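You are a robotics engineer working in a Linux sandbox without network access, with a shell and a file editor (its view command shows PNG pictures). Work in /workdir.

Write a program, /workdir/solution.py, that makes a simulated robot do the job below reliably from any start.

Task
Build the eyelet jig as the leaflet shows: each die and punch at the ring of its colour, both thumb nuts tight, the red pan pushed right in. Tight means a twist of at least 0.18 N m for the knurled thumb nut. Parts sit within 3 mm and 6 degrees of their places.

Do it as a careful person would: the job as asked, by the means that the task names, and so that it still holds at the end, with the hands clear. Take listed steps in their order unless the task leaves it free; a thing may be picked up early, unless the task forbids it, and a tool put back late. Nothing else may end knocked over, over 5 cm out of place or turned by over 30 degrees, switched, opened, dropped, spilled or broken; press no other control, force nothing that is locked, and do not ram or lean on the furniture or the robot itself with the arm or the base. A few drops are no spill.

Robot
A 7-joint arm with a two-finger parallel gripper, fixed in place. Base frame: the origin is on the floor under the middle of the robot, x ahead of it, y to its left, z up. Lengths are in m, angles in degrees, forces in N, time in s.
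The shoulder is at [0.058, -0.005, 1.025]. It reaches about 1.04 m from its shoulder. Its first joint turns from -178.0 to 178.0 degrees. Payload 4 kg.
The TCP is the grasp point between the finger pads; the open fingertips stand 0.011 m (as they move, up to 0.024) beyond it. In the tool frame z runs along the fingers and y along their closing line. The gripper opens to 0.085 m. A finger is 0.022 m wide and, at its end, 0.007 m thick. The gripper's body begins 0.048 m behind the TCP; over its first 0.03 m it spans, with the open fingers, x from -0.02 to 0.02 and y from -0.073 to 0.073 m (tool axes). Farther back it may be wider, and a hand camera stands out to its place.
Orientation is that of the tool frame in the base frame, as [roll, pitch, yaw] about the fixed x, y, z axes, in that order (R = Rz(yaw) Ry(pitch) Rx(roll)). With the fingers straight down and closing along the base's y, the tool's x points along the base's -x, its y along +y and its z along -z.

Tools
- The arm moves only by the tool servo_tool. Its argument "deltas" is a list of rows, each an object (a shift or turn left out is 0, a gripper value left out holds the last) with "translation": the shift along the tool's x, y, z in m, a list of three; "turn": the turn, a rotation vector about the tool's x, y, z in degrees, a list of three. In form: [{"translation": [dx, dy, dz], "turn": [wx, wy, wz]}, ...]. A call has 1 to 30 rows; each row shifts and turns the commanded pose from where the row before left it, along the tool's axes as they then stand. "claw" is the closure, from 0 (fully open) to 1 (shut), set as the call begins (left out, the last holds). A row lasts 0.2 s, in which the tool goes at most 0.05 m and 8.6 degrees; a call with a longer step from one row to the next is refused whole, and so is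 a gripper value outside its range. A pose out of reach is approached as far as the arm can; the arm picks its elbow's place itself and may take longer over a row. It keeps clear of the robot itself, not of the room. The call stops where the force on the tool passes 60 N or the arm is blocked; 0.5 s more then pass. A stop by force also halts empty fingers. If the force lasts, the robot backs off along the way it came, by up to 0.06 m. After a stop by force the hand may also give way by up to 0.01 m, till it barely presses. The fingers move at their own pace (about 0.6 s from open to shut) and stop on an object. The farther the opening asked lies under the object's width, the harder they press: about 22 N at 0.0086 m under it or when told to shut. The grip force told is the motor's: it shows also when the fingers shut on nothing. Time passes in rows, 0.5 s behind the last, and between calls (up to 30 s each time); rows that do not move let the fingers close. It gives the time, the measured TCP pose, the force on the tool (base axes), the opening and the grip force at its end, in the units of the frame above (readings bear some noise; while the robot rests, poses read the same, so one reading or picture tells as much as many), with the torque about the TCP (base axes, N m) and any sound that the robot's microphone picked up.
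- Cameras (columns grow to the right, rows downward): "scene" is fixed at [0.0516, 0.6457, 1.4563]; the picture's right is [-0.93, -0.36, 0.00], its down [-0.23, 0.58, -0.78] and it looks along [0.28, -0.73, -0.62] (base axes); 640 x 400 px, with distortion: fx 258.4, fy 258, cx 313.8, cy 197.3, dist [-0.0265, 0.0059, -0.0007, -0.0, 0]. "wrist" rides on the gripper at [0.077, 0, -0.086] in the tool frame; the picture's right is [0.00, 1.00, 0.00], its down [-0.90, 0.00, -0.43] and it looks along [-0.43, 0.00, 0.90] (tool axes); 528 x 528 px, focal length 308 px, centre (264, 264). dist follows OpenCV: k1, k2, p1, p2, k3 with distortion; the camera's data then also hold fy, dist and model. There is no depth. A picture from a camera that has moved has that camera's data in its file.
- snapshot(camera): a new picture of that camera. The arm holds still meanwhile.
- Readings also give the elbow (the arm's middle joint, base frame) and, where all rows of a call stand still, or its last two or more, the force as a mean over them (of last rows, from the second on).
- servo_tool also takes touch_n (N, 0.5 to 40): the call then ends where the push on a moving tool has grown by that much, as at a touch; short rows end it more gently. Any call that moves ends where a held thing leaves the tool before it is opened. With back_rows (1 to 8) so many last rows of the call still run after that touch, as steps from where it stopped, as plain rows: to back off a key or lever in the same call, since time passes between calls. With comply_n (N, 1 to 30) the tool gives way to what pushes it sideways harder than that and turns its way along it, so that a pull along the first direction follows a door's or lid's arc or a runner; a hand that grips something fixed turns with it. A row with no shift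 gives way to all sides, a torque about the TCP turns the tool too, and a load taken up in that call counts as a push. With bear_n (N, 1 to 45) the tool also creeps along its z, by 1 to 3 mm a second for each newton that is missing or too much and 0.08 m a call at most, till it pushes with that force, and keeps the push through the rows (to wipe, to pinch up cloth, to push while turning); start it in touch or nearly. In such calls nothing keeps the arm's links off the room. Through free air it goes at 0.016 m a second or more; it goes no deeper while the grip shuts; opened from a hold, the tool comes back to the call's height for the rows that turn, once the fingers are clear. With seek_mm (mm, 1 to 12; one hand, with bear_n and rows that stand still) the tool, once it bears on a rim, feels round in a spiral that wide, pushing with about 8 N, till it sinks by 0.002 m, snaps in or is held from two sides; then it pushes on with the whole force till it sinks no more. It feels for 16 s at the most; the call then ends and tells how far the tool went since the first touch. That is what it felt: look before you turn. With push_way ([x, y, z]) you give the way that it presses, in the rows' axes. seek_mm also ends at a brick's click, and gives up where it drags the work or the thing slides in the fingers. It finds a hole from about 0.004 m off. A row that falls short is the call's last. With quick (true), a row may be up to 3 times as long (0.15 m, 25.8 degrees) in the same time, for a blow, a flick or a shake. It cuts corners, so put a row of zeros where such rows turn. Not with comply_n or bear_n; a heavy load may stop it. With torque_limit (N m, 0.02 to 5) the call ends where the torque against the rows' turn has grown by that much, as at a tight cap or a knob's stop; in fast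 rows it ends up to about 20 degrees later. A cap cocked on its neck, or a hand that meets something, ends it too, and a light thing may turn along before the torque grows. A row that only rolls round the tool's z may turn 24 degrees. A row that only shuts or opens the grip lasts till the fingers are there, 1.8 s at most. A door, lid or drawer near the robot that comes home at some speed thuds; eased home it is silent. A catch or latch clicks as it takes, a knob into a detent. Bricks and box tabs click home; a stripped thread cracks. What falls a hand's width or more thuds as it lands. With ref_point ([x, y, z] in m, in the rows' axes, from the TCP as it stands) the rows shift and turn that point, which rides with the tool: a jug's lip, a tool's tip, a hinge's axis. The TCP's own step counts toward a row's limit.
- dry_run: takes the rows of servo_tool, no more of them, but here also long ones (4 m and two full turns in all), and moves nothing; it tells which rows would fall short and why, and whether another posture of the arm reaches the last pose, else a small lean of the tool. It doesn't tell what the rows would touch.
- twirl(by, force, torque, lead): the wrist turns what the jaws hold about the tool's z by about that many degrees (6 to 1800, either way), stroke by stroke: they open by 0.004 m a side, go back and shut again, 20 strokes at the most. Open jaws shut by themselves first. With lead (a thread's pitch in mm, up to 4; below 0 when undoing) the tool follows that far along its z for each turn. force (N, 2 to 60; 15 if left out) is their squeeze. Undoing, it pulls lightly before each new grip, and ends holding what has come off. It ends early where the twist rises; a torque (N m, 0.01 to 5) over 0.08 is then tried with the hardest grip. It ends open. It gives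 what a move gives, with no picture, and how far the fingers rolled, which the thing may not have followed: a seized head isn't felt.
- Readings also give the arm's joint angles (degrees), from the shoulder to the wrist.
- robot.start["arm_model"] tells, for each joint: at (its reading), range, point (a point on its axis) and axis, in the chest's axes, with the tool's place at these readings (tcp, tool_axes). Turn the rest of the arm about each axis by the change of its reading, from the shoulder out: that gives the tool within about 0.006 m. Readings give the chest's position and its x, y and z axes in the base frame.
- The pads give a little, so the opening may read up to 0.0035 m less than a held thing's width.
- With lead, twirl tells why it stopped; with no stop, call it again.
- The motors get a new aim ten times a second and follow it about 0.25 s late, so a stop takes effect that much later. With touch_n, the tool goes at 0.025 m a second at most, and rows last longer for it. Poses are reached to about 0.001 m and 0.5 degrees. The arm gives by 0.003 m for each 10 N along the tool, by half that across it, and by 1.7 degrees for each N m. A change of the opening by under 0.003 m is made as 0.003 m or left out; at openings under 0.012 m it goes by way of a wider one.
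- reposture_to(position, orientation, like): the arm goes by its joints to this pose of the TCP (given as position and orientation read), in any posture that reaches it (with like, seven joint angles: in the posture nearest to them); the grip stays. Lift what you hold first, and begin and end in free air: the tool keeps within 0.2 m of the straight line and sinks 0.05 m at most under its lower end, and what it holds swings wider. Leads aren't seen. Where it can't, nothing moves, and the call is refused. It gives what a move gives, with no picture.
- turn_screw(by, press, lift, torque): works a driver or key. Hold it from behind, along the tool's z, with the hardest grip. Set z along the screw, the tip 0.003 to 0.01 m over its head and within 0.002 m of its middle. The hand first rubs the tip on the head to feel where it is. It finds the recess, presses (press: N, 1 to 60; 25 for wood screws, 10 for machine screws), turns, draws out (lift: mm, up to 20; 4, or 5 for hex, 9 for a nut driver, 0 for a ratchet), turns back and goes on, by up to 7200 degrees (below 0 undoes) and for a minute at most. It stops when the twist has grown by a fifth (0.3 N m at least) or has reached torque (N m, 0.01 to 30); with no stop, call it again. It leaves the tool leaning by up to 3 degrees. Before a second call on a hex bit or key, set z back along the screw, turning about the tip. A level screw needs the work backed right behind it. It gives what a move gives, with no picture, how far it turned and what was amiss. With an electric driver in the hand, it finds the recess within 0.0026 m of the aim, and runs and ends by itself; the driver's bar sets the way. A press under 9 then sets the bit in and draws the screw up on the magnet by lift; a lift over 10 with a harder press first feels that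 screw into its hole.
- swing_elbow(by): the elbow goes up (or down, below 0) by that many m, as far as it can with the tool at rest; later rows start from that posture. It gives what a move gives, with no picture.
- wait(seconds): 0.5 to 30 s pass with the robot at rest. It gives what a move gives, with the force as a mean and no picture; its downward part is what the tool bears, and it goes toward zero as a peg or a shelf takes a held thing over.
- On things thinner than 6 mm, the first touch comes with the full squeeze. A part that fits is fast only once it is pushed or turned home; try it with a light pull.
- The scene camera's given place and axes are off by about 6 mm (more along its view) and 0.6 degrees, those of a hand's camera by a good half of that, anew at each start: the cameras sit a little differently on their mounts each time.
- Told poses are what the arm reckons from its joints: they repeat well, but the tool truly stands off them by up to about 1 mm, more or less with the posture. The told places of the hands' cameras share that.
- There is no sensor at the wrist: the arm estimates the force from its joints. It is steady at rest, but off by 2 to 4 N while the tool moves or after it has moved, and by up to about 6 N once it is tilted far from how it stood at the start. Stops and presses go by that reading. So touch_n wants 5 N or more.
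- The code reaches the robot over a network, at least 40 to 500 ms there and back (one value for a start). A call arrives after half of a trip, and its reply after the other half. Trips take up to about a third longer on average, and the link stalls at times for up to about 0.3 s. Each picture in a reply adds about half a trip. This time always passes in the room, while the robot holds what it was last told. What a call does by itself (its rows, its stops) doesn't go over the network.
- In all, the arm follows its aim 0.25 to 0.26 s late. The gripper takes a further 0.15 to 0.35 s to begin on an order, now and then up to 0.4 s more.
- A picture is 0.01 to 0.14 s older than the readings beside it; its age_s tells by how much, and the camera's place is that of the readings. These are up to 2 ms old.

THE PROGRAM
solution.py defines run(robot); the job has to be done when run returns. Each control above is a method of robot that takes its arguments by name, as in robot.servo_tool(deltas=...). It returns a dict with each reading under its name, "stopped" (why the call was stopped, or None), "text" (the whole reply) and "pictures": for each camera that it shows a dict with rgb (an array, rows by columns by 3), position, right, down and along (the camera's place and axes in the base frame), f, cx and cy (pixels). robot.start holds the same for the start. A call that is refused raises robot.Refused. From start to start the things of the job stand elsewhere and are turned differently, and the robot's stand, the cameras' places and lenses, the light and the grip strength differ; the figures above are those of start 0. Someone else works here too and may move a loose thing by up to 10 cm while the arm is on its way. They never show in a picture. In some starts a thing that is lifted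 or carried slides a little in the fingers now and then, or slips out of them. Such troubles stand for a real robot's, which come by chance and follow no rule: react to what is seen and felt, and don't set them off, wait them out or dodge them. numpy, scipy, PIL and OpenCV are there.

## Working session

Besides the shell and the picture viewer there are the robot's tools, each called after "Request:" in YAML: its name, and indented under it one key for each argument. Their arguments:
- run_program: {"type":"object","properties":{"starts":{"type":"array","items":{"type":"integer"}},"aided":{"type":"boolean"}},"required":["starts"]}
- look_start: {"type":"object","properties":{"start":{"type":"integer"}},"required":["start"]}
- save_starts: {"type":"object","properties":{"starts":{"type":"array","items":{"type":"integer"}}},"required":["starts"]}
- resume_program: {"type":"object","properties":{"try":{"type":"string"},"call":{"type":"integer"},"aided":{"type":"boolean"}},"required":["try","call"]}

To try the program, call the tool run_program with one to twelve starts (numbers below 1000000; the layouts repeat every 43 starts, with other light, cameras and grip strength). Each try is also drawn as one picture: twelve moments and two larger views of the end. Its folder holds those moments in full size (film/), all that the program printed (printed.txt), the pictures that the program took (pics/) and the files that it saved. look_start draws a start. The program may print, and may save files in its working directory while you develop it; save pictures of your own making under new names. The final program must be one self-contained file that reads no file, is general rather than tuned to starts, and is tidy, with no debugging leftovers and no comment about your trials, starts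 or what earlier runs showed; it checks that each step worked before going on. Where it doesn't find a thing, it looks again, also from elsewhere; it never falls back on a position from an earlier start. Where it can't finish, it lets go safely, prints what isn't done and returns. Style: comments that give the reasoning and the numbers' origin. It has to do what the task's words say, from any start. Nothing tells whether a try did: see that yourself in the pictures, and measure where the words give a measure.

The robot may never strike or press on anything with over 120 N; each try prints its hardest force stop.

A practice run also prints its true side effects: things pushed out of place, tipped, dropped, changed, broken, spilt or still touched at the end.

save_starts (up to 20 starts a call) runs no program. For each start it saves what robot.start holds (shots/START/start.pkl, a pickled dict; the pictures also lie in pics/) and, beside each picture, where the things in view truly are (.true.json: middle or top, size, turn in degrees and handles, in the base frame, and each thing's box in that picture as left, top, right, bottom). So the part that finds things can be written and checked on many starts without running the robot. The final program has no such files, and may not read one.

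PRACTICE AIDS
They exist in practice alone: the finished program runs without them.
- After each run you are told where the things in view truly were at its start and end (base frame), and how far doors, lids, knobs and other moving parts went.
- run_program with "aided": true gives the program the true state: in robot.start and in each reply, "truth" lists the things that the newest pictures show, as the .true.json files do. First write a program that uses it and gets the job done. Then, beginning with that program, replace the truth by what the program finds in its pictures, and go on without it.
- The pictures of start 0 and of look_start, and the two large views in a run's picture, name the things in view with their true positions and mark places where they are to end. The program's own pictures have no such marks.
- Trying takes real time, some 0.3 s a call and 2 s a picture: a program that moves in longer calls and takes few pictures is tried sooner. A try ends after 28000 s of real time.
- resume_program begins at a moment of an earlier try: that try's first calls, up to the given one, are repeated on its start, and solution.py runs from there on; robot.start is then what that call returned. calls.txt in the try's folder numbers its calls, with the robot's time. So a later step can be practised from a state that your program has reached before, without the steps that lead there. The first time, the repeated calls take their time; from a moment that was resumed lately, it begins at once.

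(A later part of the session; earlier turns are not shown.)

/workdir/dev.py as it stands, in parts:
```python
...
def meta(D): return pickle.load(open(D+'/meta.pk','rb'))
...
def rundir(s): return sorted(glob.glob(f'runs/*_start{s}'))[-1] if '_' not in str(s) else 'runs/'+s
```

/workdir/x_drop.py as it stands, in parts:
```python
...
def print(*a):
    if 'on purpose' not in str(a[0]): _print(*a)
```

```bash
cd /workdir; cat src/g_bench.py; cat x_debug.py x_drop.py; cat build.sh ed.py
```

```text
# ---------------------------------------------------------------------------
# Keeping track of the bench
# ---------------------------------------------------------------------------

TOUCH = 6  # N; the force estimate wanders by up to 4 N while the arm moves
THREAD = 7.3 * MM  # how far above the bridge a nut's thread first meets the stud's


class Seat:
    """A part's place on the base (mm); the part first meets the jig `entry` short of it.

    `short` is how far the part in the seat is from its place, and None while the seat is empty.
    """

    def __init__(self, kind, colour, place, entry):
        self.kind, self.colour = kind, colour
        self.place, self.entry = np.array(place) * MM, entry * MM
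        self.way = np.array([0.0, -1.0, 0.0]) if kind == "pan" else UP
        self.short, self.done = None, False

    def part(self, base, short=0.0):
        return Thing(self.kind, base.world(self.place + self.way * short), base.R, self.colour)

    def takes(self, part):
        return (part.kind, part.colour) == (self.kind, self.colour)

    def goals(self, base):
        if self.kind == "pan":
            return [pan_goal(base)]
        part = self.part(base)
        return [Goal(part.at(part.p, rot(2, turn) @ part.R), from_above(self.entry + 7 * MM))
                for turn in range(0, 360, 180 if self.kind == "bridge" else 15)]

    def measure(self, base, views, others, shorts=None):
        """The likeliest of these values of `short` by the pictures, or None if no part shows.
        A part has about 0.7 mm of play in its seat."""
        shorts = np.arange(-2 * MM, self.entry + 20 * MM, MM) if shorts is None else shorts
        play = lattice(*[spread(0.7 * MM, 0.7 * MM)] * 2, [0]) @ base.R.T
        play = play[np.abs(play @ base.R @ self.way) < 1e-6]
        scores = [agreement(self.part(base, short), views, others, play).max() for short in shorts]
        short = shorts[np.argmax(scores)]
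        # A nut's knurl and its like colour hide its edges against the bridge.
        score = max(scores) + 0.15 * (self.kind == "nut")
        there = recognised(score, self.part(base, short), views, others)
        if not there or short > self.entry - 1.5 * MM:
            return None
        return THREAD if self.kind == "nut" else max(short, 0.0)


def leaflet_steps(brass_side):
    """The seats in the leaflet's order. The dies' shanks are 11 mm long, the spacers 30 mm."""
    rings = (("brass", brass_side * RING_X), ("black", -brass_side * RING_X))
    studs, bridge = (-STUD_X, STUD_X), BASE_TOP + 30
    return ([Seat("pan", "red", PAN_HOME, 63)]
            + [Seat("die", colour, (x, 0, BASE_TOP - 11), 11) for colour, x in rings]
            + [Seat("spacer", "steel", (x, 0, BASE_TOP), STUD_TOP - BASE_TOP) for x in studs]
            + [Seat("bridge", "steel", (0, 0, bridge), STUD_TOP - bridge)]
            + [Seat("nut", "steel", (x, 0, bridge + 16), STUD_TOP - bridge - 16) for x in studs]
            + [Seat("punch", colour, (x, 0, BASE_TOP + 10), 36) for colour, x in rings])


class Bench:
    """What is known of the bench, and the looking that keeps it up to date."""

    def __init__(self, arm):
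        self.arm = arm
        self.base, self.ground, self.back = None, None, 0.0
        self.loose, self.walls, self.seats = [], [], leaflet_steps(-1)
        self.held = None  # the part in the fingers, in the tool's frame

    @property
    def in_hand(self):
        """A list with the held part, or an empty one."""
        return [carried(self.held, self.arm.p, self.arm.R)] if self.held else []

    def seated(self, but=None):
        return [seat.part(self.base, seat.short) for seat in self.seats
                if seat.short is not None and seat is not but]

    def things(self, but=None):
        """All that stands on the bench, but for one thing or the part in one seat."""
        return [thing for thing in [self.base] + self.loose + self.seated(but) if thing is not but]

    def stage(self):
        """The unfinished seats of the leaflet's current step."""
        todo = [seat for seat in self.seats if not seat.done]
        return [seat for seat in todo if seat.kind == todo[0].kind]

    def missing(self):
        wanted = [(seat.kind, seat.colour) for seat in self.seats if seat.short is None]
        for part in self.loose:
            if (part.kind, part.colour) in wanted:
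                wanted.remove((part.kind, part.colour))
        return wanted

    def room(self, things):
        return Room(things, self.walls + [self.ground] * bool(self.ground), self.base.p[2])

    def travel(self, route):
        """Follows a route. A wandering elbow could take a nearly straight wrist past straight, so
        the elbow is then put right more often."""
        arm = self.arm
        rows = 30 if all(arm.joints(*pose)[5] > 27 for pose in route) else 10
        for first in range(0, len(route), rows):
            stop = arm.follow(route[first:first + rows])
            if stop:
                raise Setback(stop)
            arm.raise_elbow()

    def rise(self, azimuth):
        """Goes up to shoulder height, which is above the leaflets, and there by the joints to a
        pose that looks down on the bench."""
        arm = self.arm
        height = arm.shoulder[2] + 0.055
        arm.line(np.r_[arm.aim_p[:2], max(arm.aim_p[2], height)])
        R = rot(2, azimuth) @ rot(1, -8) @ tool_frame(self.side() * 90)
        arm.repose(np.r_[(arm.shoulder + level(azimuth) * 0.5)[:2], height], R)

    def go(self, p, R):
        route = plan_route(self.arm, self.room(self.things()), (p, R), self.arm.width, self.held,
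                           self.ground and self.ground.from_edges)
        if route is None:
            raise Setback("there is no clear way")
        self.travel(route)

    def look_at(self, target, swing, distance, lean=0, shift=(0, 0)):
        """A list with a view of the target, or an empty one if the hand can't get there."""
        arm, room = self.arm, self.room(self.things())
        for more in (0, 10, 20):
            pose = arm.gaze(target, swing, distance, lean + more, shift)
            if pose and room.gaps(hand(*pose, OPEN)).min() > AMPLE:
                route = plan_route(arm, room, pose, arm.width)
                if route is not None:
                    self.travel(route)
                    return [arm.look()]
        return []

    def look_about(self, target, distance):
        """Views of the target from four sides."""
        if self.arm.astray():
            self.rise(self.arm.azimuth(target))
        side = self.side()
        self.arm.grip(OPEN)
        return [view for swing, lean in ((125, 0), (45, 20), (-45, 0), (-125, 20))
                for view in self.look_at(target, side * swing, distance, lean)]

    def side(self):
        """+1 or -1: the way in which the camera is now swung round from the far side."""
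        return math.copysign(1, wrap(bearing(self.arm.R[:, 0]) - self.arm.azimuth(self.arm.p)))

    def find_base(self):
        """Looks ahead, left and right. Views 30 degrees apart overlap by the base's length; each
        new search starts elsewhere."""
        arm = self.arm
        arm.grip(OPEN)
        for azimuth in np.array([12, 42, 72, 102, 57, 27, -3, -33, -63]) + 11 * (len(arm.mishaps) % 3):
            self.rise(azimuth)
            view = arm.look()
            self.base = spot_base(view)
            if self.base:
                self.walls, self.back = find_leaflets([view], self.base, arm.azimuth(self.base.p))
                return
        raise Setback("the base is not to be seen")

    def fit_mount(self, views, freedom):
        """Fits the base and the camera's mount together. The mount's likely error is the robot's."""
        likely, found = np.diag([4 * MM] * 3 + [0.006] * 3), []
        for view in views:
            score, base = fit(self.base, [view], (), 9 * MM, spread(2, 1), freedom_of(z=5))
            found += matches(base, [view], (), 1.5) if score > 0.5 else []
        if len(found) < 4:
            raise Setback("the base is not where it seemed")
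        self.base = settle_on(self.base, found, freedom, 1.0, likely)
        views = [match[0] for match in found]
        for reach in (3.0, 2.0, 1.5):
            found = matches(self.base, views, (), reach)
            self.base = settle_on(self.base, found, freedom, reach / 3, likely)
        if min(agreement(self.base, [view])[0] for view in views) < 0.5:
            raise Setback("the base was moved")

    def feel_height(self):
        """Pictures can't tell a high bench from a low camera, so the shut fingers feel the base."""
        arm, top = self.arm, self.base.world(UP * BASE_TOP * MM)
        outward = level(arm.azimuth(top))
        across = self.base.R[:, 1] * math.copysign(1, self.base.R[:, 1] @ outward)
        p = top - across * 0.024 + UP * fingertip(0)
        poses = [(p, tool_frame(bearing(across) + turn, 0)) for turn in (90, -90, 0)]
        p, R = min(poses, key=lambda pose: arm.strain(*pose) + 0.1 * norm(pose[1] - arm.R))
        self.go(p + UP * 0.07, R)
        arm.grip(0)
        touched = arm.line(p + UP * 0.025) or arm.line(p - UP * 0.02, step=2 * MM, touch_n=TOUCH)
        error = arm.p[2] - p[2]
        arm.line(p + UP * 0.07)
        arm.grip(OPEN)
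        if not touched or abs(error) > 0.019:
            raise Setback("the base's top is not where it seemed")
        self.base = self.base.at(self.base.p + UP * error)

    def scan(self, lines):
        """Views along the bench; a line is how far behind the base it runs, and the hand's lean."""
        views, R = [], rot(2, self.back)
        for behind, lean in lines:
            side = -self.side() if views else self.side()
            along = math.copysign(1, (self.arm.p - self.base.p) @ R[:, 1])
            # The parts lie within 0.3 m of the base, and the camera looks 0.1 m to one side.
            for aside in np.linspace(0.28, -0.28, 5) * along:
                views += self.look_at(self.base.p + R @ (behind, aside, 0), side * 90, 0.23, lean)
        return views

    def calibrate(self):
        """Finds the base, the bench's height and the camera's mount."""
        self.loose, self.ground = [], None
        self.arm.mount[:] = 0
        self.find_base()
        top, side, views = self.base.world(UP * BASE_TOP * MM), self.side(), []
        # Views from four sides, with the base in different corners, tell the mount's six errors.
        for swing, shift in zip((135, 45, -45, -135), [(-0.03, 0.05), (0, -0.04)] * 2):
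            views += self.look_at(top, side * swing, 0.14, shift=shift)
        self.fit_mount(views, freedom_of(z=8))
        self.feel_height()
        views += self.scan([(0.03, 0), (-0.09, 15)])
        self.fit_mount(showing(self.base, views, 12), freedom_of())
        chart = Chart(showing(self.base, views), top, 0.05, yaw=self.base.yaw)
        brass = chart.share(BRASS)
        self.seats = leaflet_steps(np.sign(brass.sum(1) @ np.sign(chart.steps)) or -1)
        return views

    def locate_base(self, views):
        score, base = fit(self.base, showing(self.base, views), self.loose + self.seated(),
                          8 * MM, spread(6, 2))
        if score < 0.55:
            found = find_parts(views, self.base.p, 0.2, [("base", "blue")], self.walls[1:])
            if not found:
                raise Setback("the base is not where it was")
            base = found[0]
        self.base = base

    def take_stock(self, views, centre, reach):
        """Forgets the loose things within reach of a point, and finds what is there now."""
        if len(showing(self.base, views)) > 1:
            self.locate_base(views)
            for seat in self.stage():
                # A nut that was felt on its stud can't have left it.
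                if seat.kind != "nut" or seat.short is None:
                    seat.short = seat.measure(self.base, showing(self.base, views), self.things(seat))
        self.loose = [part for part in self.loose if norm((part.middle - centre)[:2]) > reach
                      or len(showing(part, views)) < 3]
        wanted = self.missing() + [("block", "wood")] * all(part.kind != "block" for part in self.loose)
        self.loose += find_parts(views, centre, reach + 0.09, wanted, self.things() + self.walls[1:])

    def survey(self, views=None):
        """Looks over the whole bench; again, and from elsewhere, while a part is missing."""
        views = views or self.scan([(0.03, 0), (-0.09, 15)])
        for lines in ([], [(0.1, 25), (-0.16, 0)]):
            views += self.scan(lines)
            self.walls, self.back = find_leaflets(views, self.base, self.back)
            self.take_stock(views, self.base.p, 0.34)
            if not self.missing():
                break
        self.ground = Ground(views, self.base.p, self.back, self.things() + self.walls[1:])

    def look_round(self, spot):
        """Brings one spot up to date, and the whole bench if a part is missing then."""
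        spot = np.r_[spot[:2], self.base.p[2]]
        self.take_stock(self.look_about(spot, 0.2), spot, 0.08)
        if self.missing():
            self.survey()

    def check_base(self, view):
        """Sees that the base is where it was, unless the hand hides it."""
        others = self.things(self.base) + self.in_hand
        if len(view.outline(self.base, others)[0]) > 40:
            score, base = fit(self.base, [view], others, 2 * MM, ROUND, freedom_of(1.5, 1.5, yaw=0.5))
            if score < 0.4:
                raise Setback("the base is not where it was")
            self.base = base

    def confirm(self):
        """A last look at the finished jig. The pan and the punches are not clamped, so their
        seats are opened again if they are 3 mm out or more."""
        views = self.look_about(self.base.world(UP * BASE_TOP * MM), 0.2)
        self.locate_base(views)
        for seat in self.seats:
            if seat.kind in ("pan", "punch"):
                seat.short = seat.measure(self.base, views, self.things(seat))
                seat.done = seat.short is not None and seat.short < 2.5 * MM
        return not self.stage()


# ---- debugging only ----
import pickle, builtins, time, traceback
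np.set_printoptions(precision=1, suppress=True, linewidth=200)
_L = open('log.txt', 'w'); _J = []; _N = [0]; _D = [0]; _META = []
def log(*a):
    t = _J[0].arm.reply['time_s'] if _J else 0
    builtins.print(f"{t:6.1f} " + '  ' * _D[0], *a, file=_L, flush=True)
def print(*a):
    log('PRINT', *a); builtins.print(*a)
def _s(x):
    if isinstance(x, Thing): return f"<{x} {x.p*1000} y{x.yaw:.0f} t{x.tilt:.0f}>"
    if isinstance(x, Seat): return f"[{x.colour} {x.kind} {x.place[0]*1000:.0f}]"
    if isinstance(x, Grasp): return f"G(h{bearing(x.R[:,0]):.0f} t{np.degrees(np.arcsin(x.R[2,0])):.0f} held{x.held.p*1000})"
    if isinstance(x, Goal): return 'Goal' + _s(x.part)
    if isinstance(x, (bool, float, int, str, np.bool_)) or x is None: return str(x)
    return '.'
def _wrap(cls, name, after=None):
    f = getattr(cls, name)
    def g(self, *a, **k):
        if not _J: _J.append(self)
        log(name, *map(_s, a)); _D[0] += 1
        try:
            r = f(self, *a, **k)
            if after: log('->', after(self, r, *a))
            return r
        finally: _D[0] -= 1
    setattr(cls, name, g)
for n in 'find_base calibrate look_round pick put_down put_aside clear_round slide fit_in fasten recover set_down line_up let_go'.split(): _wrap(Job, n)
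_wrap(Job, 'fit_mount', lambda s, r, *a: f"{_s(s.base)} {s.arm.mount[:3]*1000} {np.degrees(s.arm.mount[3:])}")
_wrap(Job, 'feel_height', lambda s, r: _s(s.base))
_wrap(Job, 'take_stock', lambda s, r, *a: ' '.join(map(_s, s.things())) + f" missing {s.missing()}")
_wrap(Job, 'take', lambda s, r, *a: f"w{s.width*1000:.1f} f{s.arm.reply['grip_force']} held{s.held.p*1000}")
_wrap(Job, 'drive', lambda s, r, seat: f"{r} rel{s.base.local(carried(s.held,s.arm.p,s.arm.R).p)*1000-seat.place*1000}")
_wrap(Job, 'inspect')
_wrap(Job, 'screw_down', lambda s, r, seat: f"{r} {seat.short*1000:.1f}")
_wrap(Job, 'confirm', lambda s, r: r)
_wrap(Job, 'survey', lambda s, r, *a: _s(s.seats[1]))
_measure = Seat.measure
def measure(self, base, views, others, shorts=None):
    r = _measure(self, base, views, others, shorts); part = self.part(base, r or 0)
    log('measure', _s(self), None if r is None else round(r * 1000, 1), f"a{agreement(part, views, others)[0]:.2f} p{paint_share(part, views, others, PAINT[self.colour]):.2f}")
    return r
Seat.measure = measure
def _fwrap(name, show):
    f = globals()[name]
    def g(*a, **k):
        r = f(*a, **k)
        if sys._getframe(1).f_code.co_name in ('seize', 'check_base', 'check_hold', 'put_down', 'locate_base'):
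            log(name, show(r, *a))
            if name in ('fit', 'fit_held'): _META.append(dict(fn=sys._getframe(1).f_code.co_name, n=_N[0], before=_plain(a[0]), after=_plain(r[1]), score=r[0], others=[_plain(o) for o in a[2]]))
        return r
    globals()[name] = g
import sys
def _plain(t): return (t.kind, t.p, t.R, t.colour)
def _diff(r, t, *a):
    R = _J[0].arm.R
    return f"{t} {r[0]:.2f} d{(r[1].p-t.p)@R*1000} turn{np.degrees(turn_of(r[1].R@t.R.T)@R)}"
_fwrap('fit', _diff); _fwrap('fit_held', _diff)
_look = Arm.look
def look(self):
    o = self.robot.snapshot(camera="wrist"); pic = o["pictures"]["wrist"]; _N[0] += 1
    cv2.imwrite(f'v{_N[0]:03d}.png', pic['rgb'][:, :, ::-1])
    _META.append(dict(fn='look', n=_N[0], pic={k: v for k, v in pic.items() if k != 'rgb'}, p=self.p, R=self.R, width=self.width, mount=self.mount.copy(), truth=o.get('truth')))
    pickle.dump(_META, open('meta.pk', 'wb'))
    if _J[0].ground: log('look', _N[0])
    return View(pic, self.p, self.R, self.width, self.mount)
Arm.look = look
_read = Arm.read; _C = [0]
def read(self, o):
    r = _read(self, o); _C[0] += 1
    extra = [l for l in o['text'].split('\n') if l.split(':')[0] not in ('time_s','position','orientation','ft_force','torque','grip_width','grip_force','joint angles','elbow','chest position','chest axes','stops so far','mean force') and not l.startswith('joints allow') and l.strip()]
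    if _J and (extra or o['stopped']) and sys._getframe(1).f_code.co_name != 'raise_elbow': log('  !', self.p*1000, 'F', o['ft_force'], [e[:90] for e in extra])
    if _J: builtins.print(f"{o['time_s']:.1f} #{_C[0]+_N[0]-1}", sys._getframe(1).f_code.co_name, self.p*1000, 'F', o['ft_force'], 'T', o['torque'], 'w', o['grip_width'], 'q', o['joint angles'], o['stopped'] or '', file=_K, flush=True)
    return r
_K = open('moves.txt', 'w'); Arm.read = read
_step = Job.step
def step(self):
    n = _C[0] + _N[0] - 1; g = self.ground; v = g.chart.views, g.chart.flags, g.chart.layers; rb = self.arm.robot
    g.chart.views = g.chart.flags = g.chart.layers = self.arm.robot = None; rep = self.arm.reply; self.arm.reply = {k: x for k, x in rep.items() if k != 'pictures'}
    if not os.path.exists('ground.pk'): pickle.dump(g.__dict__ | dict(chart=g.chart.__dict__), open('ground.pk', 'wb'))
    pickle.dump(dict(arm=self.arm.__dict__, base=_plain(self.base), loose=[_plain(t) for t in self.loose], back=self.back, walls=[(w.kind, w.p, w.R, w.shape.boxes[0]) for w in self.walls], seats=[s.__dict__ for s in self.seats]), open(f'state{n}.pk', 'wb'))
    g.chart.views, g.chart.flags, g.chart.layers = v; self.arm.robot = rb; self.arm.reply = rep
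    log('STEP', n); _step(self)
Job.step = step
def restore(robot, D, n):
    d = pickle.load(open(f'{D}/state{n}.pk', 'rb')); a = Arm.__new__(Arm); a.__dict__.update(d['arm']); a.robot = robot; j = Job(a)
    j.base = Thing(*d['base']); j.loose = [Thing(*t) for t in d['loose']]; j.back = d['back']; j.walls = [slab(*w) for w in d['walls']]
    for s, x in zip(j.seats, d['seats']): s.__dict__.update(x)
    g = pickle.load(open(f'{D}/ground.pk', 'rb')); j.ground = Ground.__new__(Ground); c = Chart.__new__(Chart); c.__dict__.update(g['chart']); j.ground.__dict__.update(g, chart=c); j.ground.skin = c.cells[j.ground.room < 0] + UP * 0.03
    _J.append(j); return j
import os
_run = run
def run(robot):
    t = time.process_time()
    try: _run(robot)
    except Exception: log(traceback.format_exc()); raise
    finally:
        pickle.dump(_META, open('meta.pk', 'wb')); builtins.print('cpu', round(time.process_time() - t), 't', _J[0].arm.reply['time_s'], 'looks', _N[0], 'done', sum(s.done for s in _J[0].seats))


# ---- practice only: let parts fall on purpose late in the carry ----
_rng = []; _dropped = set()
_line_up = Job.line_up
def line_up(self, goal, on_base):
    if not _rng: _rng.append(np.random.default_rng(int(abs(self.arm.robot.start['pictures']['wrist']['rgb'].sum()) + SALT)))
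    key = tuple(np.round(self.base.local(goal.part.p) / 0.01)) + (self.held.kind,)
    if on_base and key not in _dropped:
        _dropped.add(key)
        if _rng[0].random() < CHANCE[self.held.kind]:
            p, R = pose_for(self.held, goal.part); self.spot = goal.part.middle
            v = self.vantages(p + goal.way[-1], R)[0]
            route = plan_route(self.arm, self.room(self.things()), (p + goal.way[-1] + v, R), self.arm.width, self.held, self.ground.from_edges)
            near = [i for i, (q, _) in enumerate(route) if norm((q - p)[:2]) < 0.075]
            self.travel(route[:1 + _rng[0].choice(near)])
            log('DROP', _s(self.in_hand[0]), 'rel', self.base.local(self.in_hand[0].p) * 1000); builtins.print('drop', self.held)
            self.arm.grip(self.width + 0.012); self.arm.read(self.arm.robot.wait(seconds=1.0))
            raise Setback('on purpose')
    return _line_up(self, goal, on_base)
Job.line_up = line_up
SALT = 0
CHANCE = dict(pan=.3, die=.5, spacer=.5, bridge=.5, nut=.6, punch=.7)
_print = print
def print(*a):
    if 'on purpose' not in str(a[0]): _print(*a)
#!/bin/bash
cd /workdir; cat src/[a-z]_*.py > sol.py; cp sol.py solution.py
if [ -n "$1" ]; then cat "$1" >> solution.py; fi
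def sub(path, a, b):
    path = '/workdir/' + (path if '/' in path or path.startswith('x_') else 'src/' + path)
    s = open(path).read()
    assert s.count(a) == 1, (path, s.count(a), a[:60])
    open(path, 'w').write(s.replace(a, b))
def between(path, a, b, new):
    """replace from the start of a up to (not including) b"""
    path = '/workdir/' + (path if '/' in path or path.startswith('x_') else 'src/' + path)
    s = open(path).read()
    assert s.count(a) == 1, (path, s.count(a), a[:60])
    i = s.index(a); j = s.index(b, i + len(a)) if b else len(s)
    open(path, 'w').write(s[:i] + new + s[j:])
```

```bash
cd /workdir; ls runs | tail -12; cat lg.sh ll.sh dl.sh vw.py t14.py t21.py t20.py
```

```text
024_start124
024_start125
024_start127
024_start128
025_start130
025_start132
025_start133
025_start138
025_start143
025_start144
025_start148
025_start152
#!/bin/bash
# lg.sh start [before] : the lines before each Setback
D=$(ls -d runs/*_start$1 | tail -1)
grep -v "line_up\|let_go\|      take <" $D/log.txt | grep -B${2:-4} "PRINT Setback\|Traceback" | cut -c1-${3:-150} | sed 's/  */ /g'
#!/bin/bash
# ll.sh start t0 t1 [width]: log between robot times
D=$(ls -d runs/*_start$1 | tail -1)
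awk -v a=$2 -v b=$3 '$1>=a && $1<=b' $D/log.txt | grep -v "line_up\|let_go\|  take <\|   pick <\|  look [0-9]*$\|STEP\|look_round\|take_stock\|inspect\| drive \|measure.*None\|approached as far" | sed 's/  */ /g; s/ turn\[-*0. -*0. -*0.\]//; s/stopped in row [0-9]*: the force on.*/TOUCH/; s/\[ /[/g; s/ \]/]/g' | cut -c1-${4:-150}
#!/bin/bash
# dl.sh start kind [t0 t1]: compact story of one kind of part
D=$(ls -d runs/*_start$1 | tail -1)
awk -v a=${3:-0} -v b=${4:-99999} '$1>=a && $1<=b' $D/log.txt | python3 -c "
import sys,re
k='$2'; last=''; n=0
for l in sys.stdin:
    l=re.sub(r' +',' ',l.strip()).replace('[ ','[').replace(' ]',']'); t,_,r=l.partition(' ')
    if r.startswith('look ') : n=r[5:]; continue
    if 'missing' in r: r='stock '+' '.join(x for x in re.findall(r'<[^>]*>',r) if k in x)+' '+re.sub(r\"[()',]\",'',r[r.index('missing'):])
    elif not (k in r or 'PRINT' in r or 'slide' in r or r.startswith('-> w') or 'rel[' in r) or r.startswith(('line_up','take ','pick ','inspect','drive','clear_round')) or ('measure' in r and 'None' in r): continue
    r=re.sub(r' turn\[-?0\. -?0\. -?0\.\]','',r); r=re.sub(r'Goal<[^>]*>','',r); r=re.sub(r'(\d)\.\d\b',r'\1',r) if r.startswith(('stock','fit_in','put_','DROP')) else r
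    if r!=last: print(t,'v%s'%n,r[:170])
    last=r
"
# vw.py start n[:zoom] ... (or start/n[:zoom]) : pictures with the fits made in them
from dev import *
import sys
ims=[]; args=sys.argv[1:]
if '/' not in args[0]: args=[args[0]+'/'+a for a in args[1:]]
for a in args:
    r,a=a.split('/'); D=rundir(r); M=meta(D)
    n,*z=a.split(':'); n=int(n); v=view_of(D,n,M); F=[x for x in M if x['fn']!='look' and x['n']==n]; th=[T_(x['after']) for x in F]
    X=(th[0].middle if th and th[0].kind!='base' else v.tool_p+v.tool_R[:,2]*.04) if z else None
    ims.append(overlay(v,th,X,int(z[0]) if z else 60,450 if len(args)<7 else 360,[T_(o) for x in F[:1] for o in x['others'] if o[0] not in [t.kind for t in th]]))
show(ims,min(len(ims),3 if len(ims)<7 else 4))
# t14.py run state : offline dry run from a logged state; prints plans and route statistics
from t12 import *
def restore(D,n):
    d=pickle.load(open(f'{D}/state{n}.pk','rb')); a=Arm.__new__(Arm); a.__dict__.update(d['arm']); a.mishaps=[]; j=Job(a)
    j.base=Thing(*d['base']); j.loose=[Thing(*t) for t in d['loose']]; j.back=d['back']; j.walls=[slab(*w) for w in d['walls']]
    for s,x in zip(j.seats,d['seats']): s.__dict__.update(x)
    g=pickle.load(open(f'{D}/ground.pk','rb')); j.ground=Ground.__new__(Ground); c=Chart.__new__(Chart); c.__dict__.update(g['chart']); j.ground.__dict__.update(g,chart=c); j.ground.skin=c.cells[j.ground.room<0]+UP*.03
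    return j
def states(D): return sorted(int(f.split('state')[1][:-3]) for f in glob.glob(D+'/state*.pk'))
def dry(j):
    log=[]; patch(j,log); a=j.arm; tr=j.travel; R=[]
    def travel(route):
        if route:
            room=j.room(j.things()); b=lambda P:[hand(*P,a.width)]+([carried(j.held,*P)] if j.held else [])
            g=[min(room.gaps(x).min() for x in b(P)) for P in route]; P=[(a.aim_p,a.aim_R)]+route
            st=max(norm(x[0]-y[0]) for x,y in zip(P,P[1:])); tn=max(np.degrees(norm(turn_of(x[1].T@y[1]))) for x,y in zip(P,P[1:]))
            assert st<.05 and tn<8.6,(st,tn)
            s=f"n{len(route)} g{min(g)*1000:.0f}"
            if j.held: h=np.array([carried(j.held,*P).skin[:,2].min()-j.base.p[2] for P in route])*1000; s+=f" hi{(h>40).sum()} max{h.max():.0f}"
            R.append(s)
        tr(route)
    j.travel=travel
    try:
        for k in range(25):
            if not j.stage(): break
            t=time.time(); R.clear(); j.step(); log[-1]+=f" {R} {time.time()-t:.0f}s".replace("'",'')
    except Setback as e: log.append(f'  SETBACK {e}')
    return log
if __name__=='__main__':
    D=rundir(sys.argv[1]); j=restore(D,states(D)[int(sys.argv[2])]); print('\n'.join(dry(j)))
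from t14 import *
import collections
def why(j,part,step=15):
    T=j.things(part); room=j.room(T); C=collections.Counter(); G=grasps(part,j.arm,j.base.p[2],step=step); rows=[]
    obs=[(getattr(f,'kind','ground'),f) for f in room.fixtures]
    for g in G:
        H=[hand(g.p-g.R[:,2]*HOVER*s,g.R,g.width+PLAY) for s in (0,.2,.5,1)]+[hand(g.p+UP*LIFT*s,g.R,g.width) for s in (0,.5,1)]
        d=[(min(f.distance(h.skin).min()-2*MM for h in H),n) for n,f in obs]+[(min(h.distance(t.skin).min() for h in H),str(t)) for t in T if norm(t.middle-part.middle)<.25]
        d.append((hand(g.p,g.R,g.width+PLAY).shape.distance(g.held.skin).min(),'self')); d.sort()
        rows.append((d[0][0],d[0][1],d[1][1],d[1][0],g))
    rows.sort(key=lambda r:-r[0]); print(part,len(G),'r',round(norm((part.p-j.arm.shoulder)[:2]),2))
    for d,n,n2,d2,g in rows[:4]: print(f"  gap{d*1000:.1f} {n}, {d2*1000:.1f} {n2}",desc(j,g,g.p,g.R),f"w{g.width*1000:.0f} c{g.cost:.1f} take{taking_cost(g,j.arm,room,LIFT):.1f}")
if __name__=='__main__':
  for a in sys.argv[1:]:
    s,i,kind=a.split('/'); D=rundir(s); j=restore(D,states(D)[int(i)])
    for p in j.loose:
        if kind in str(p): why(j,p)
# random fallen parts beside the jig: is there any plan?
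from t14 import *
rng=np.random.default_rng(int(sys.argv[2])); res={}
for it in range(int(sys.argv[1])):
    D=rng.choice(sorted(glob.glob('runs/024_*'))); S=states(D)
    kind=rng.choice(['die','spacer','nut','punch','punch'])
    J=[j for j in (restore(D,n) for n in S) if j.stage() and j.stage()[0].kind==kind and j.stage()[0].short is None]
    j=J[rng.integers(len(J))]; seat=j.stage()[0]; old=[p for p in j.loose if seat.takes(p)]
    if not old: continue
    j.loose.remove(old[0]); tilt=RESTS[kind][rng.integers(len(RESTS[kind]))][0] if kind!='punch' else 85
    while True:
        m=at_rest(kind,seat.colour,tilt); Rz=rot(2,rng.uniform(0,360)); c=j.base.world([rng.uniform(-.14,.14),rng.uniform(-.1,.1),0])
        part=m.at(c+Rz@m.p,Rz@m.R); g=j.base.distance(part.skin).min()
        if 0<g<.012 and all(t.distance(part.skin).min()>0 for t in j.things()+j.walls[1:]): break
    j.loose.append(part); log=[]; patch(j,log); [setattr(s,"done",True) for s in j.stage() if s is not seat]; t=time.time()
    try:
        for k in range(8):
            if seat.done or not any(p is part for p in j.loose): break
            j.loose=[p for p in j.loose if p is part or not seat.takes(p)]; j.step()
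        ok='slide' if any('SLIDE' in l for l in log) else 'ok'
        if ok=='slide': print(ok,kind,tilt,[l for l in log if 'SLIDE' in l],len(log),f'{time.time()-t:.0f}s',flush=True)
    except Setback as e: ok='SETB'; print(e,log)
    res.setdefault((kind,tilt),[]).append(ok)
    if ok in('NONE','SETB'): print(ok,D[5:],kind,tilt,np.round(j.base.local(part.middle)*1000),'axis',round(wrap(bearing(part.R[:,2])-j.base.yaw)),'gap',round(g*1000),f'r{norm((part.p-j.arm.shoulder)[:2]):.2f} {time.time()-t:.0f}s',flush=True)
for k,v in sorted(res.items()): print(k,{x:v.count(x) for x in set(v)})
```

```bash
cd /workdir; for s in 130 138 143 115; do echo "== $s"; grep -E "PRINT|DROP" runs/025_start$s/log.txt | cut -c1-170; done
```

```text
== 130
 186.7    DROP <pan [497.9 198.8 760.9] y-90 t0> rel [  0.6 -73.5  21.2]
 376.8  PRINT Setback: the pan does not go in
 461.3  PRINT Setback: the pan is not where it was
 640.5    DROP <spacer [568.3 265.9 854.9] y-13 t0> rel [-66.   -3.7 115.2]
 697.8  PRINT Setback: stopped in row 24: the held thing left the tool
 980.2    DROP <bridge [532.2 148.3 840.3] y78 t0> rel [ 50.8 -40.  100.6]
1597.6    DROP <brass punch [517.9 247.1 806.8] y13 t0> rel [-47.3 -53.6  67.1]
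1734.9  PRINT The jig is built.
== 138
 114.7    DROP <pan [570.6  33.1 794.2] y-85 t0> rel [  0.7 -74.4  53.9]
 173.1  PRINT Setback: the pan has turned in the fingers
 248.6  PRINT Setback: the pan is not where it was
 349.8    DROP <black die [630.5  25.5 795.8] y-26 t0> rel [ 11.1 -15.1  55.5]
 446.2    DROP <brass die [608.3  57.8 796. ] y2 t0> rel [-21.8 -36.   55.7]
 615.4    DROP <spacer [643.  103.6 853.9] y32 t0> rel [-66.9   0.7 113.6]
 690.0  PRINT Setback: stopped in row 13: the held thing left the tool
 793.4  PRINT Setback: stopped in row 6: the held thing left the tool
 986.4  PRINT Setback: stopped in row 9: the held thing left the tool
 991.5  PRINT Not done: steel spacer, steel bridge, steel nut, steel nut, brass punch, black punch
== 143
 115.9    DROP <pan [549.2  49.6 766.1] y-90 t0> rel [  0.5 -73.1  26.2]
 247.7  PRINT Setback: the pan has turned in the fingers
 460.2  PRINT Setback: the pan does not go in
== 115grep: runs/025_start115/log.txt: No such file or directory
```

```bash
cd /workdir; ./dl.sh 130 pan 170 560; echo; ./dl.sh 138 pan 100 330; echo; ./dl.sh 143 pan 100 520
```

```text
171.7 v24 fit pan 0.84 d[-0.3 0.8 -0.] turn[0. 0. 0.4]
180.8 v24 -> w12.0 f36.9 held[49.4 -0. 25.7]
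180.8 v25 fit pan 0.78 d[0.9 1.9 0.]
186.7 v25 DROP <pan [497 198 760] y-90 t0> rel [0 -73 21]
216.5 v29 stock <pan [497 201 739] y-89 t0> missing []
216.5 v29 fit_in <pan [497 201 739] y-89 t0> G(h-179 t0 held[-49. 0. 26.])  [red pan 0]
226.0 v30 fit pan 0.56 d[1.1 -0.6 0.] turn[0. 0. 0.9]
232.4 v30 -> w12.0 f36.9 held[-48.8 0. 26.]
232.4 v31 fit pan 0.56 d[-1.8 -1. 0.]
237.3 v32 fit_held pan 0.58 d[-0.7 0. 0.6]
264.6 v32 -> False rel[0.3 -60.7 2.1]
269.6 v33 fit_held pan 0.56 d[0.7 0. 0.1]
298.7 v33 -> False rel[-1.1 -60.6 -1.4]
303.9 v34 fit_held pan 0.60 d[-0.7 -0. -0.2]
336.4 v34 -> False rel[-2.3 -59.9 0.1]
342.9 v35 fit_held pan 0.59 d[0.9 0.1 0.3]
374.6 v35 -> False rel[-3.9 -59.9 1.3]
376.8 v35 PRINT Setback: the pan does not go in
422.7 v39 stock <pan [434 301 739] y75 t0> missing []
443.7 v43 fit_in <pan [434 301 739] y75 t0> G(h165 t0 held[49. 0. 26.])  [red pan 0]
461.3 v44 fit pan 0.01 d[-0.7 -3.2 -0.] turn[-0. 0. -1.5]
461.3 v44 PRINT Setback: the pan is not where it was
482.3 v48 stock <pan [390 233 739] y76 t0> missing []
482.3 v48 fit_in <pan [390 233 739] y76 t0> G(h-14 t-20 held[-39 -0. 44])  [red pan 0]
493.1 v49 fit pan 0.81 d[-1.1 -0.3 0.4]
502.9 v49 -> w12.0 f36.6 held[-39.5 -0. 44.1]
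502.9 v50 fit pan 0.69 d[-0.6 0.6 0.2]
517.2 v51 fit_held pan 0.69 d[0.3 -0. -0.5]
527.0 v51 -> True rel[-0.8 1.9 1.7]
530.9 v52 measure [red pan 0] 0 a0.64 p0.97

108.9 v0 -> w11.9 f19.6 held[48.7 -0. 25.3]
108.9 v17 fit pan 0.75 d[-0.2 -0.6 -0.]
114.7 v17 DROP <pan [570 33 794] y-85 t0> rel [0 -74 53]
144.6 v21 stock <pan [562 35 740] y-84 t0> missing []
144.6 v21 fit_in <pan [562 35 740] y-84 t0> G(h6 t0 held[49. -0. 26.])  [red pan 0]
157.3 v22 fit pan 0.79 d[-0.7 1.5 0.] turn[0. 0. 1.4]
168.2 v22 -> w11.9 f20.0 held[49.5 -0. 26.2]
168.2 v23 fit pan 0.69 d[0.3 -1.9 -0.]
173.1 v24 fit_held pan 0.75 d[0.4 0.2 -4.1] turn[0. 4.3 0.]
173.1 v24 PRINT Setback: the pan has turned in the fingers
214.0 v28 stock <pan [562 32 740] y-86 t0> missing []
236.3 v32 stock <pan [560 32 740] y-86 t0> missing []
236.3 v32 fit_in <pan [560 32 740] y-86 t0> G(h4 t0 held[49. -0. 26.])  [red pan 0]
248.6 v33 fit pan 0.10 d[-4. -5.7 0.] turn[-0. -0. -2.8]
248.6 v33 PRINT Setback: the pan is not where it was
274.5 v37 stock <pan [532 95 740] y-92 t0> missing []
274.5 v37 fit_in <pan [532 95 740] y-92 t0> G(h-2 t0 held[49. 0. 26.])  [red pan 0]
286.9 v38 fit pan 0.83 d[-0.2 0.5 -0.] turn[-0. 0. 0.2]
293.1 v38 -> w11.9 f19.9 held[49. 0. 26.3]
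293.1 v39 fit pan 0.77 d[1.2 0.2 0.]
298.6 v40 fit_held pan 0.81 d[-0.2 0.4 0.8]
302.8 v41 fit_held pan 0.81 d[-0.1 -0.2 0.2]
318.5 v41 -> True rel[-0.1 -0.4 0.6]
322.4 v42 measure [red pan 0] 0 a0.51 p0.81

107.8 v0 -> w11.8 f23.9 held[49.3 -0. 25.6]
107.8 v17 fit pan 0.80 d[-0.1 0.2 -0.]
115.9 v17 DROP <pan [549 49 766] y-90 t0> rel [0 -73 26]
148.2 v21 stock <pan [546 50 739] y-90 t0> missing []
148.2 v21 fit_in <pan [546 50 739] y-90 t0> G(h0 t0 held[49. -0. 26.])  [red pan 0]
163.8 v22 fit pan 0.84 d[-1.2 1.5 -0.] turn[-0. 0. 1.3]
173.3 v22 -> w11.8 f24.2 held[49. -0. 25.1]
173.3 v23 fit pan 0.62 d[-0.9 -2.2 0.]
178.1 v24 fit_held pan 0.61 d[0.3 0. -0.8]
203.3 v24 -> False rel[-0.3 -62.8 3.2]
208.2 v25 fit_held pan 0.57 d[-1.5 0.1 -3.2]
211.9 v26 fit_held pan 0.58 d[-0.4 0.1 0.2]
241.6 v26 -> False rel[3.3 -62.4 2.6]
246.4 v27 fit_held pan 0.45 d[-1.5 0.5 -2.4]
247.7 v28 fit_held pan 0.58 d[0.6 0.4 -3.] turn[0. 12.9 0.]
247.7 v28 PRINT Setback: the pan has turned in the fingers
286.0 v32 stock <pan [548 50 739] y-91 t0> missing []
310.1 v36 stock <pan [547 50 739] y-91 t0> missing []
310.1 v36 fit_in <pan [547 50 739] y-91 t0> G(h-1 t0 held[49. -0. 26.])  [red pan 0]
321.8 v37 fit pan 0.80 d[-0.1 0.8 -0.] turn[0. 0. 0.2]
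328.5 v37 -> w11.8 f23.7 held[49.1 -0. 27.]
328.5 v38 fit pan 0.74 d[-0.6 1.9 -0.]
333.2 v39 fit_held pan 0.72 d[0. 0.1 -0.7]
360.3 v39 -> False rel[-0.1 -63.1 2.1]
365.2 v40 fit_held pan 0.66 d[-1.2 -0.4 -1.8]
368.9 v41 fit_held pan 0.65 d[-0. 0.2 0.3]
396.1 v41 -> False rel[0.3 -62.2 -2.]
400.9 v42 fit_held pan 0.63 d[-1. -0.1 -1.3]
422.8 v42 -> False rel[9.3 -63.7 1.4]
427.8 v43 fit_held pan 0.65 d[-0.8 0.1 -0.3]
458.3 v43 -> False rel[1.9 -63.3 -0.8]
460.2 v43 PRINT Setback: the pan does not go in
```

```bash
cd /workdir; python3 vw.py 130/30:90 130/31:90 130/32:90 143/22:90 143/24:90 143/39:90; python3 - <<'E'
from dev import *
for s,ns in (('130',(29,30,31,32,33,35,39,44)),('143',(21,22,23,24,28,36,37,39,43))):
    D=rundir(s); M=meta(D)
    for x in M:
        if x['fn']=='look' and x['n'] in ns:
            print(s,x['n'],[ {k:v for k,v in t.items() if k not in('box','handles')} for t in x['truth'] if 'pan' in str(t.get('name'))] if isinstance(x['truth'],list) else x['truth'])
E
```

```text
130 29 [{'name': 'slug pan', 'centre': [0.484, 0.201, 0.751], 'size': [0.058, 0.087, 0.015], 'yaw': -90.0, 'tilt': 5, 'foot_top_z': [0.74, 0.762]}]
130 30 [{'name': 'slug pan', 'centre': [0.484, 0.201, 0.751], 'size': [0.058, 0.087, 0.015], 'yaw': -90.0, 'tilt': 5, 'foot_top_z': [0.74, 0.762]}]
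130 31 [{'name': 'slug pan', 'centre': [0.484, 0.201, 0.751], 'size': [0.058, 0.087, 0.015], 'yaw': -90.0, 'tilt': 5, 'foot_top_z': [0.74, 0.762]}]
130 32 [{'name': 'slug pan', 'centre': [0.484, 0.2, 0.772], 'size': [0.058, 0.087, 0.015], 'yaw': -90.0, 'tilt': 5, 'foot_top_z': [0.761, 0.783]}]
130 33 [{'name': 'slug pan', 'centre': [0.483, 0.201, 0.775], 'size': [0.058, 0.087, 0.015], 'yaw': -90.0, 'tilt': 7, 'foot_top_z': [0.762, 0.788]}]
130 35 [{'name': 'slug pan', 'centre': [0.483, 0.201, 0.776], 'size': [0.058, 0.087, 0.015], 'yaw': -90.0, 'tilt': 10, 'foot_top_z': [0.761, 0.791]}]
130 39 [{'name': 'slug pan', 'centre': [0.447, 0.299, 0.747], 'size': [0.058, 0.087, 0.015], 'yaw': 75.0, 'tilt': 0, 'foot_top_z': [0.74, 0.755]}]
130 44 [{'name': 'slug pan', 'centre': [0.402, 0.232, 0.747], 'size': [0.058, 0.087, 0.015], 'yaw': 76.0, 'tilt': 0, 'foot_top_z': [0.74, 0.755]}]
143 21 [{'name': 'slug pan', 'centre': [0.533, 0.05, 0.751], 'size': [0.058, 0.087, 0.015], 'yaw': -90.0, 'tilt': 5, 'foot_top_z': [0.74, 0.762]}]
143 22 [{'name': 'slug pan', 'centre': [0.533, 0.05, 0.751], 'size': [0.058, 0.087, 0.015], 'yaw': -90.0, 'tilt': 5, 'foot_top_z': [0.74, 0.762]}]
143 23 [{'name': 'slug pan', 'centre': [0.533, 0.05, 0.751], 'size': [0.058, 0.087, 0.015], 'yaw': -91.0, 'tilt': 5, 'foot_top_z': [0.74, 0.762]}]
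143 24 [{'name': 'slug pan', 'centre': [0.538, 0.048, 0.771], 'size': [0.058, 0.087, 0.015], 'yaw': -90.0, 'tilt': 5, 'foot_top_z': [0.76, 0.782]}]
143 28 [{'name': 'slug pan', 'centre': [0.537, 0.049, 0.773], 'size': [0.058, 0.087, 0.015], 'yaw': -90.0, 'tilt': 17, 'foot_top_z': [0.753, 0.793]}]
143 36 [{'name': 'slug pan', 'centre': [0.534, 0.051, 0.751], 'size': [0.058, 0.087, 0.015], 'yaw': -91.0, 'tilt': 5, 'foot_top_z': [0.74, 0.762]}]
143 37 [{'name': 'slug pan', 'centre': [0.534, 0.051, 0.751], 'size': [0.058, 0.087, 0.015], 'yaw': -91.0, 'tilt': 5, 'foot_top_z': [0.74, 0.762]}]
143 39 [{'name': 'slug pan', 'centre': [0.537, 0.052, 0.773], 'size': [0.058, 0.087, 0.015], 'yaw': -90.0, 'tilt': 5, 'foot_top_z': [0.761, 0.784]}]
143 43 [{'name': 'slug pan', 'centre': [0.536, 0.052, 0.773], 'size': [0.058, 0.087, 0.015], 'yaw': -90.0, 'tilt': 11, 'foot_top_z': [0.757, 0.789]}]
```

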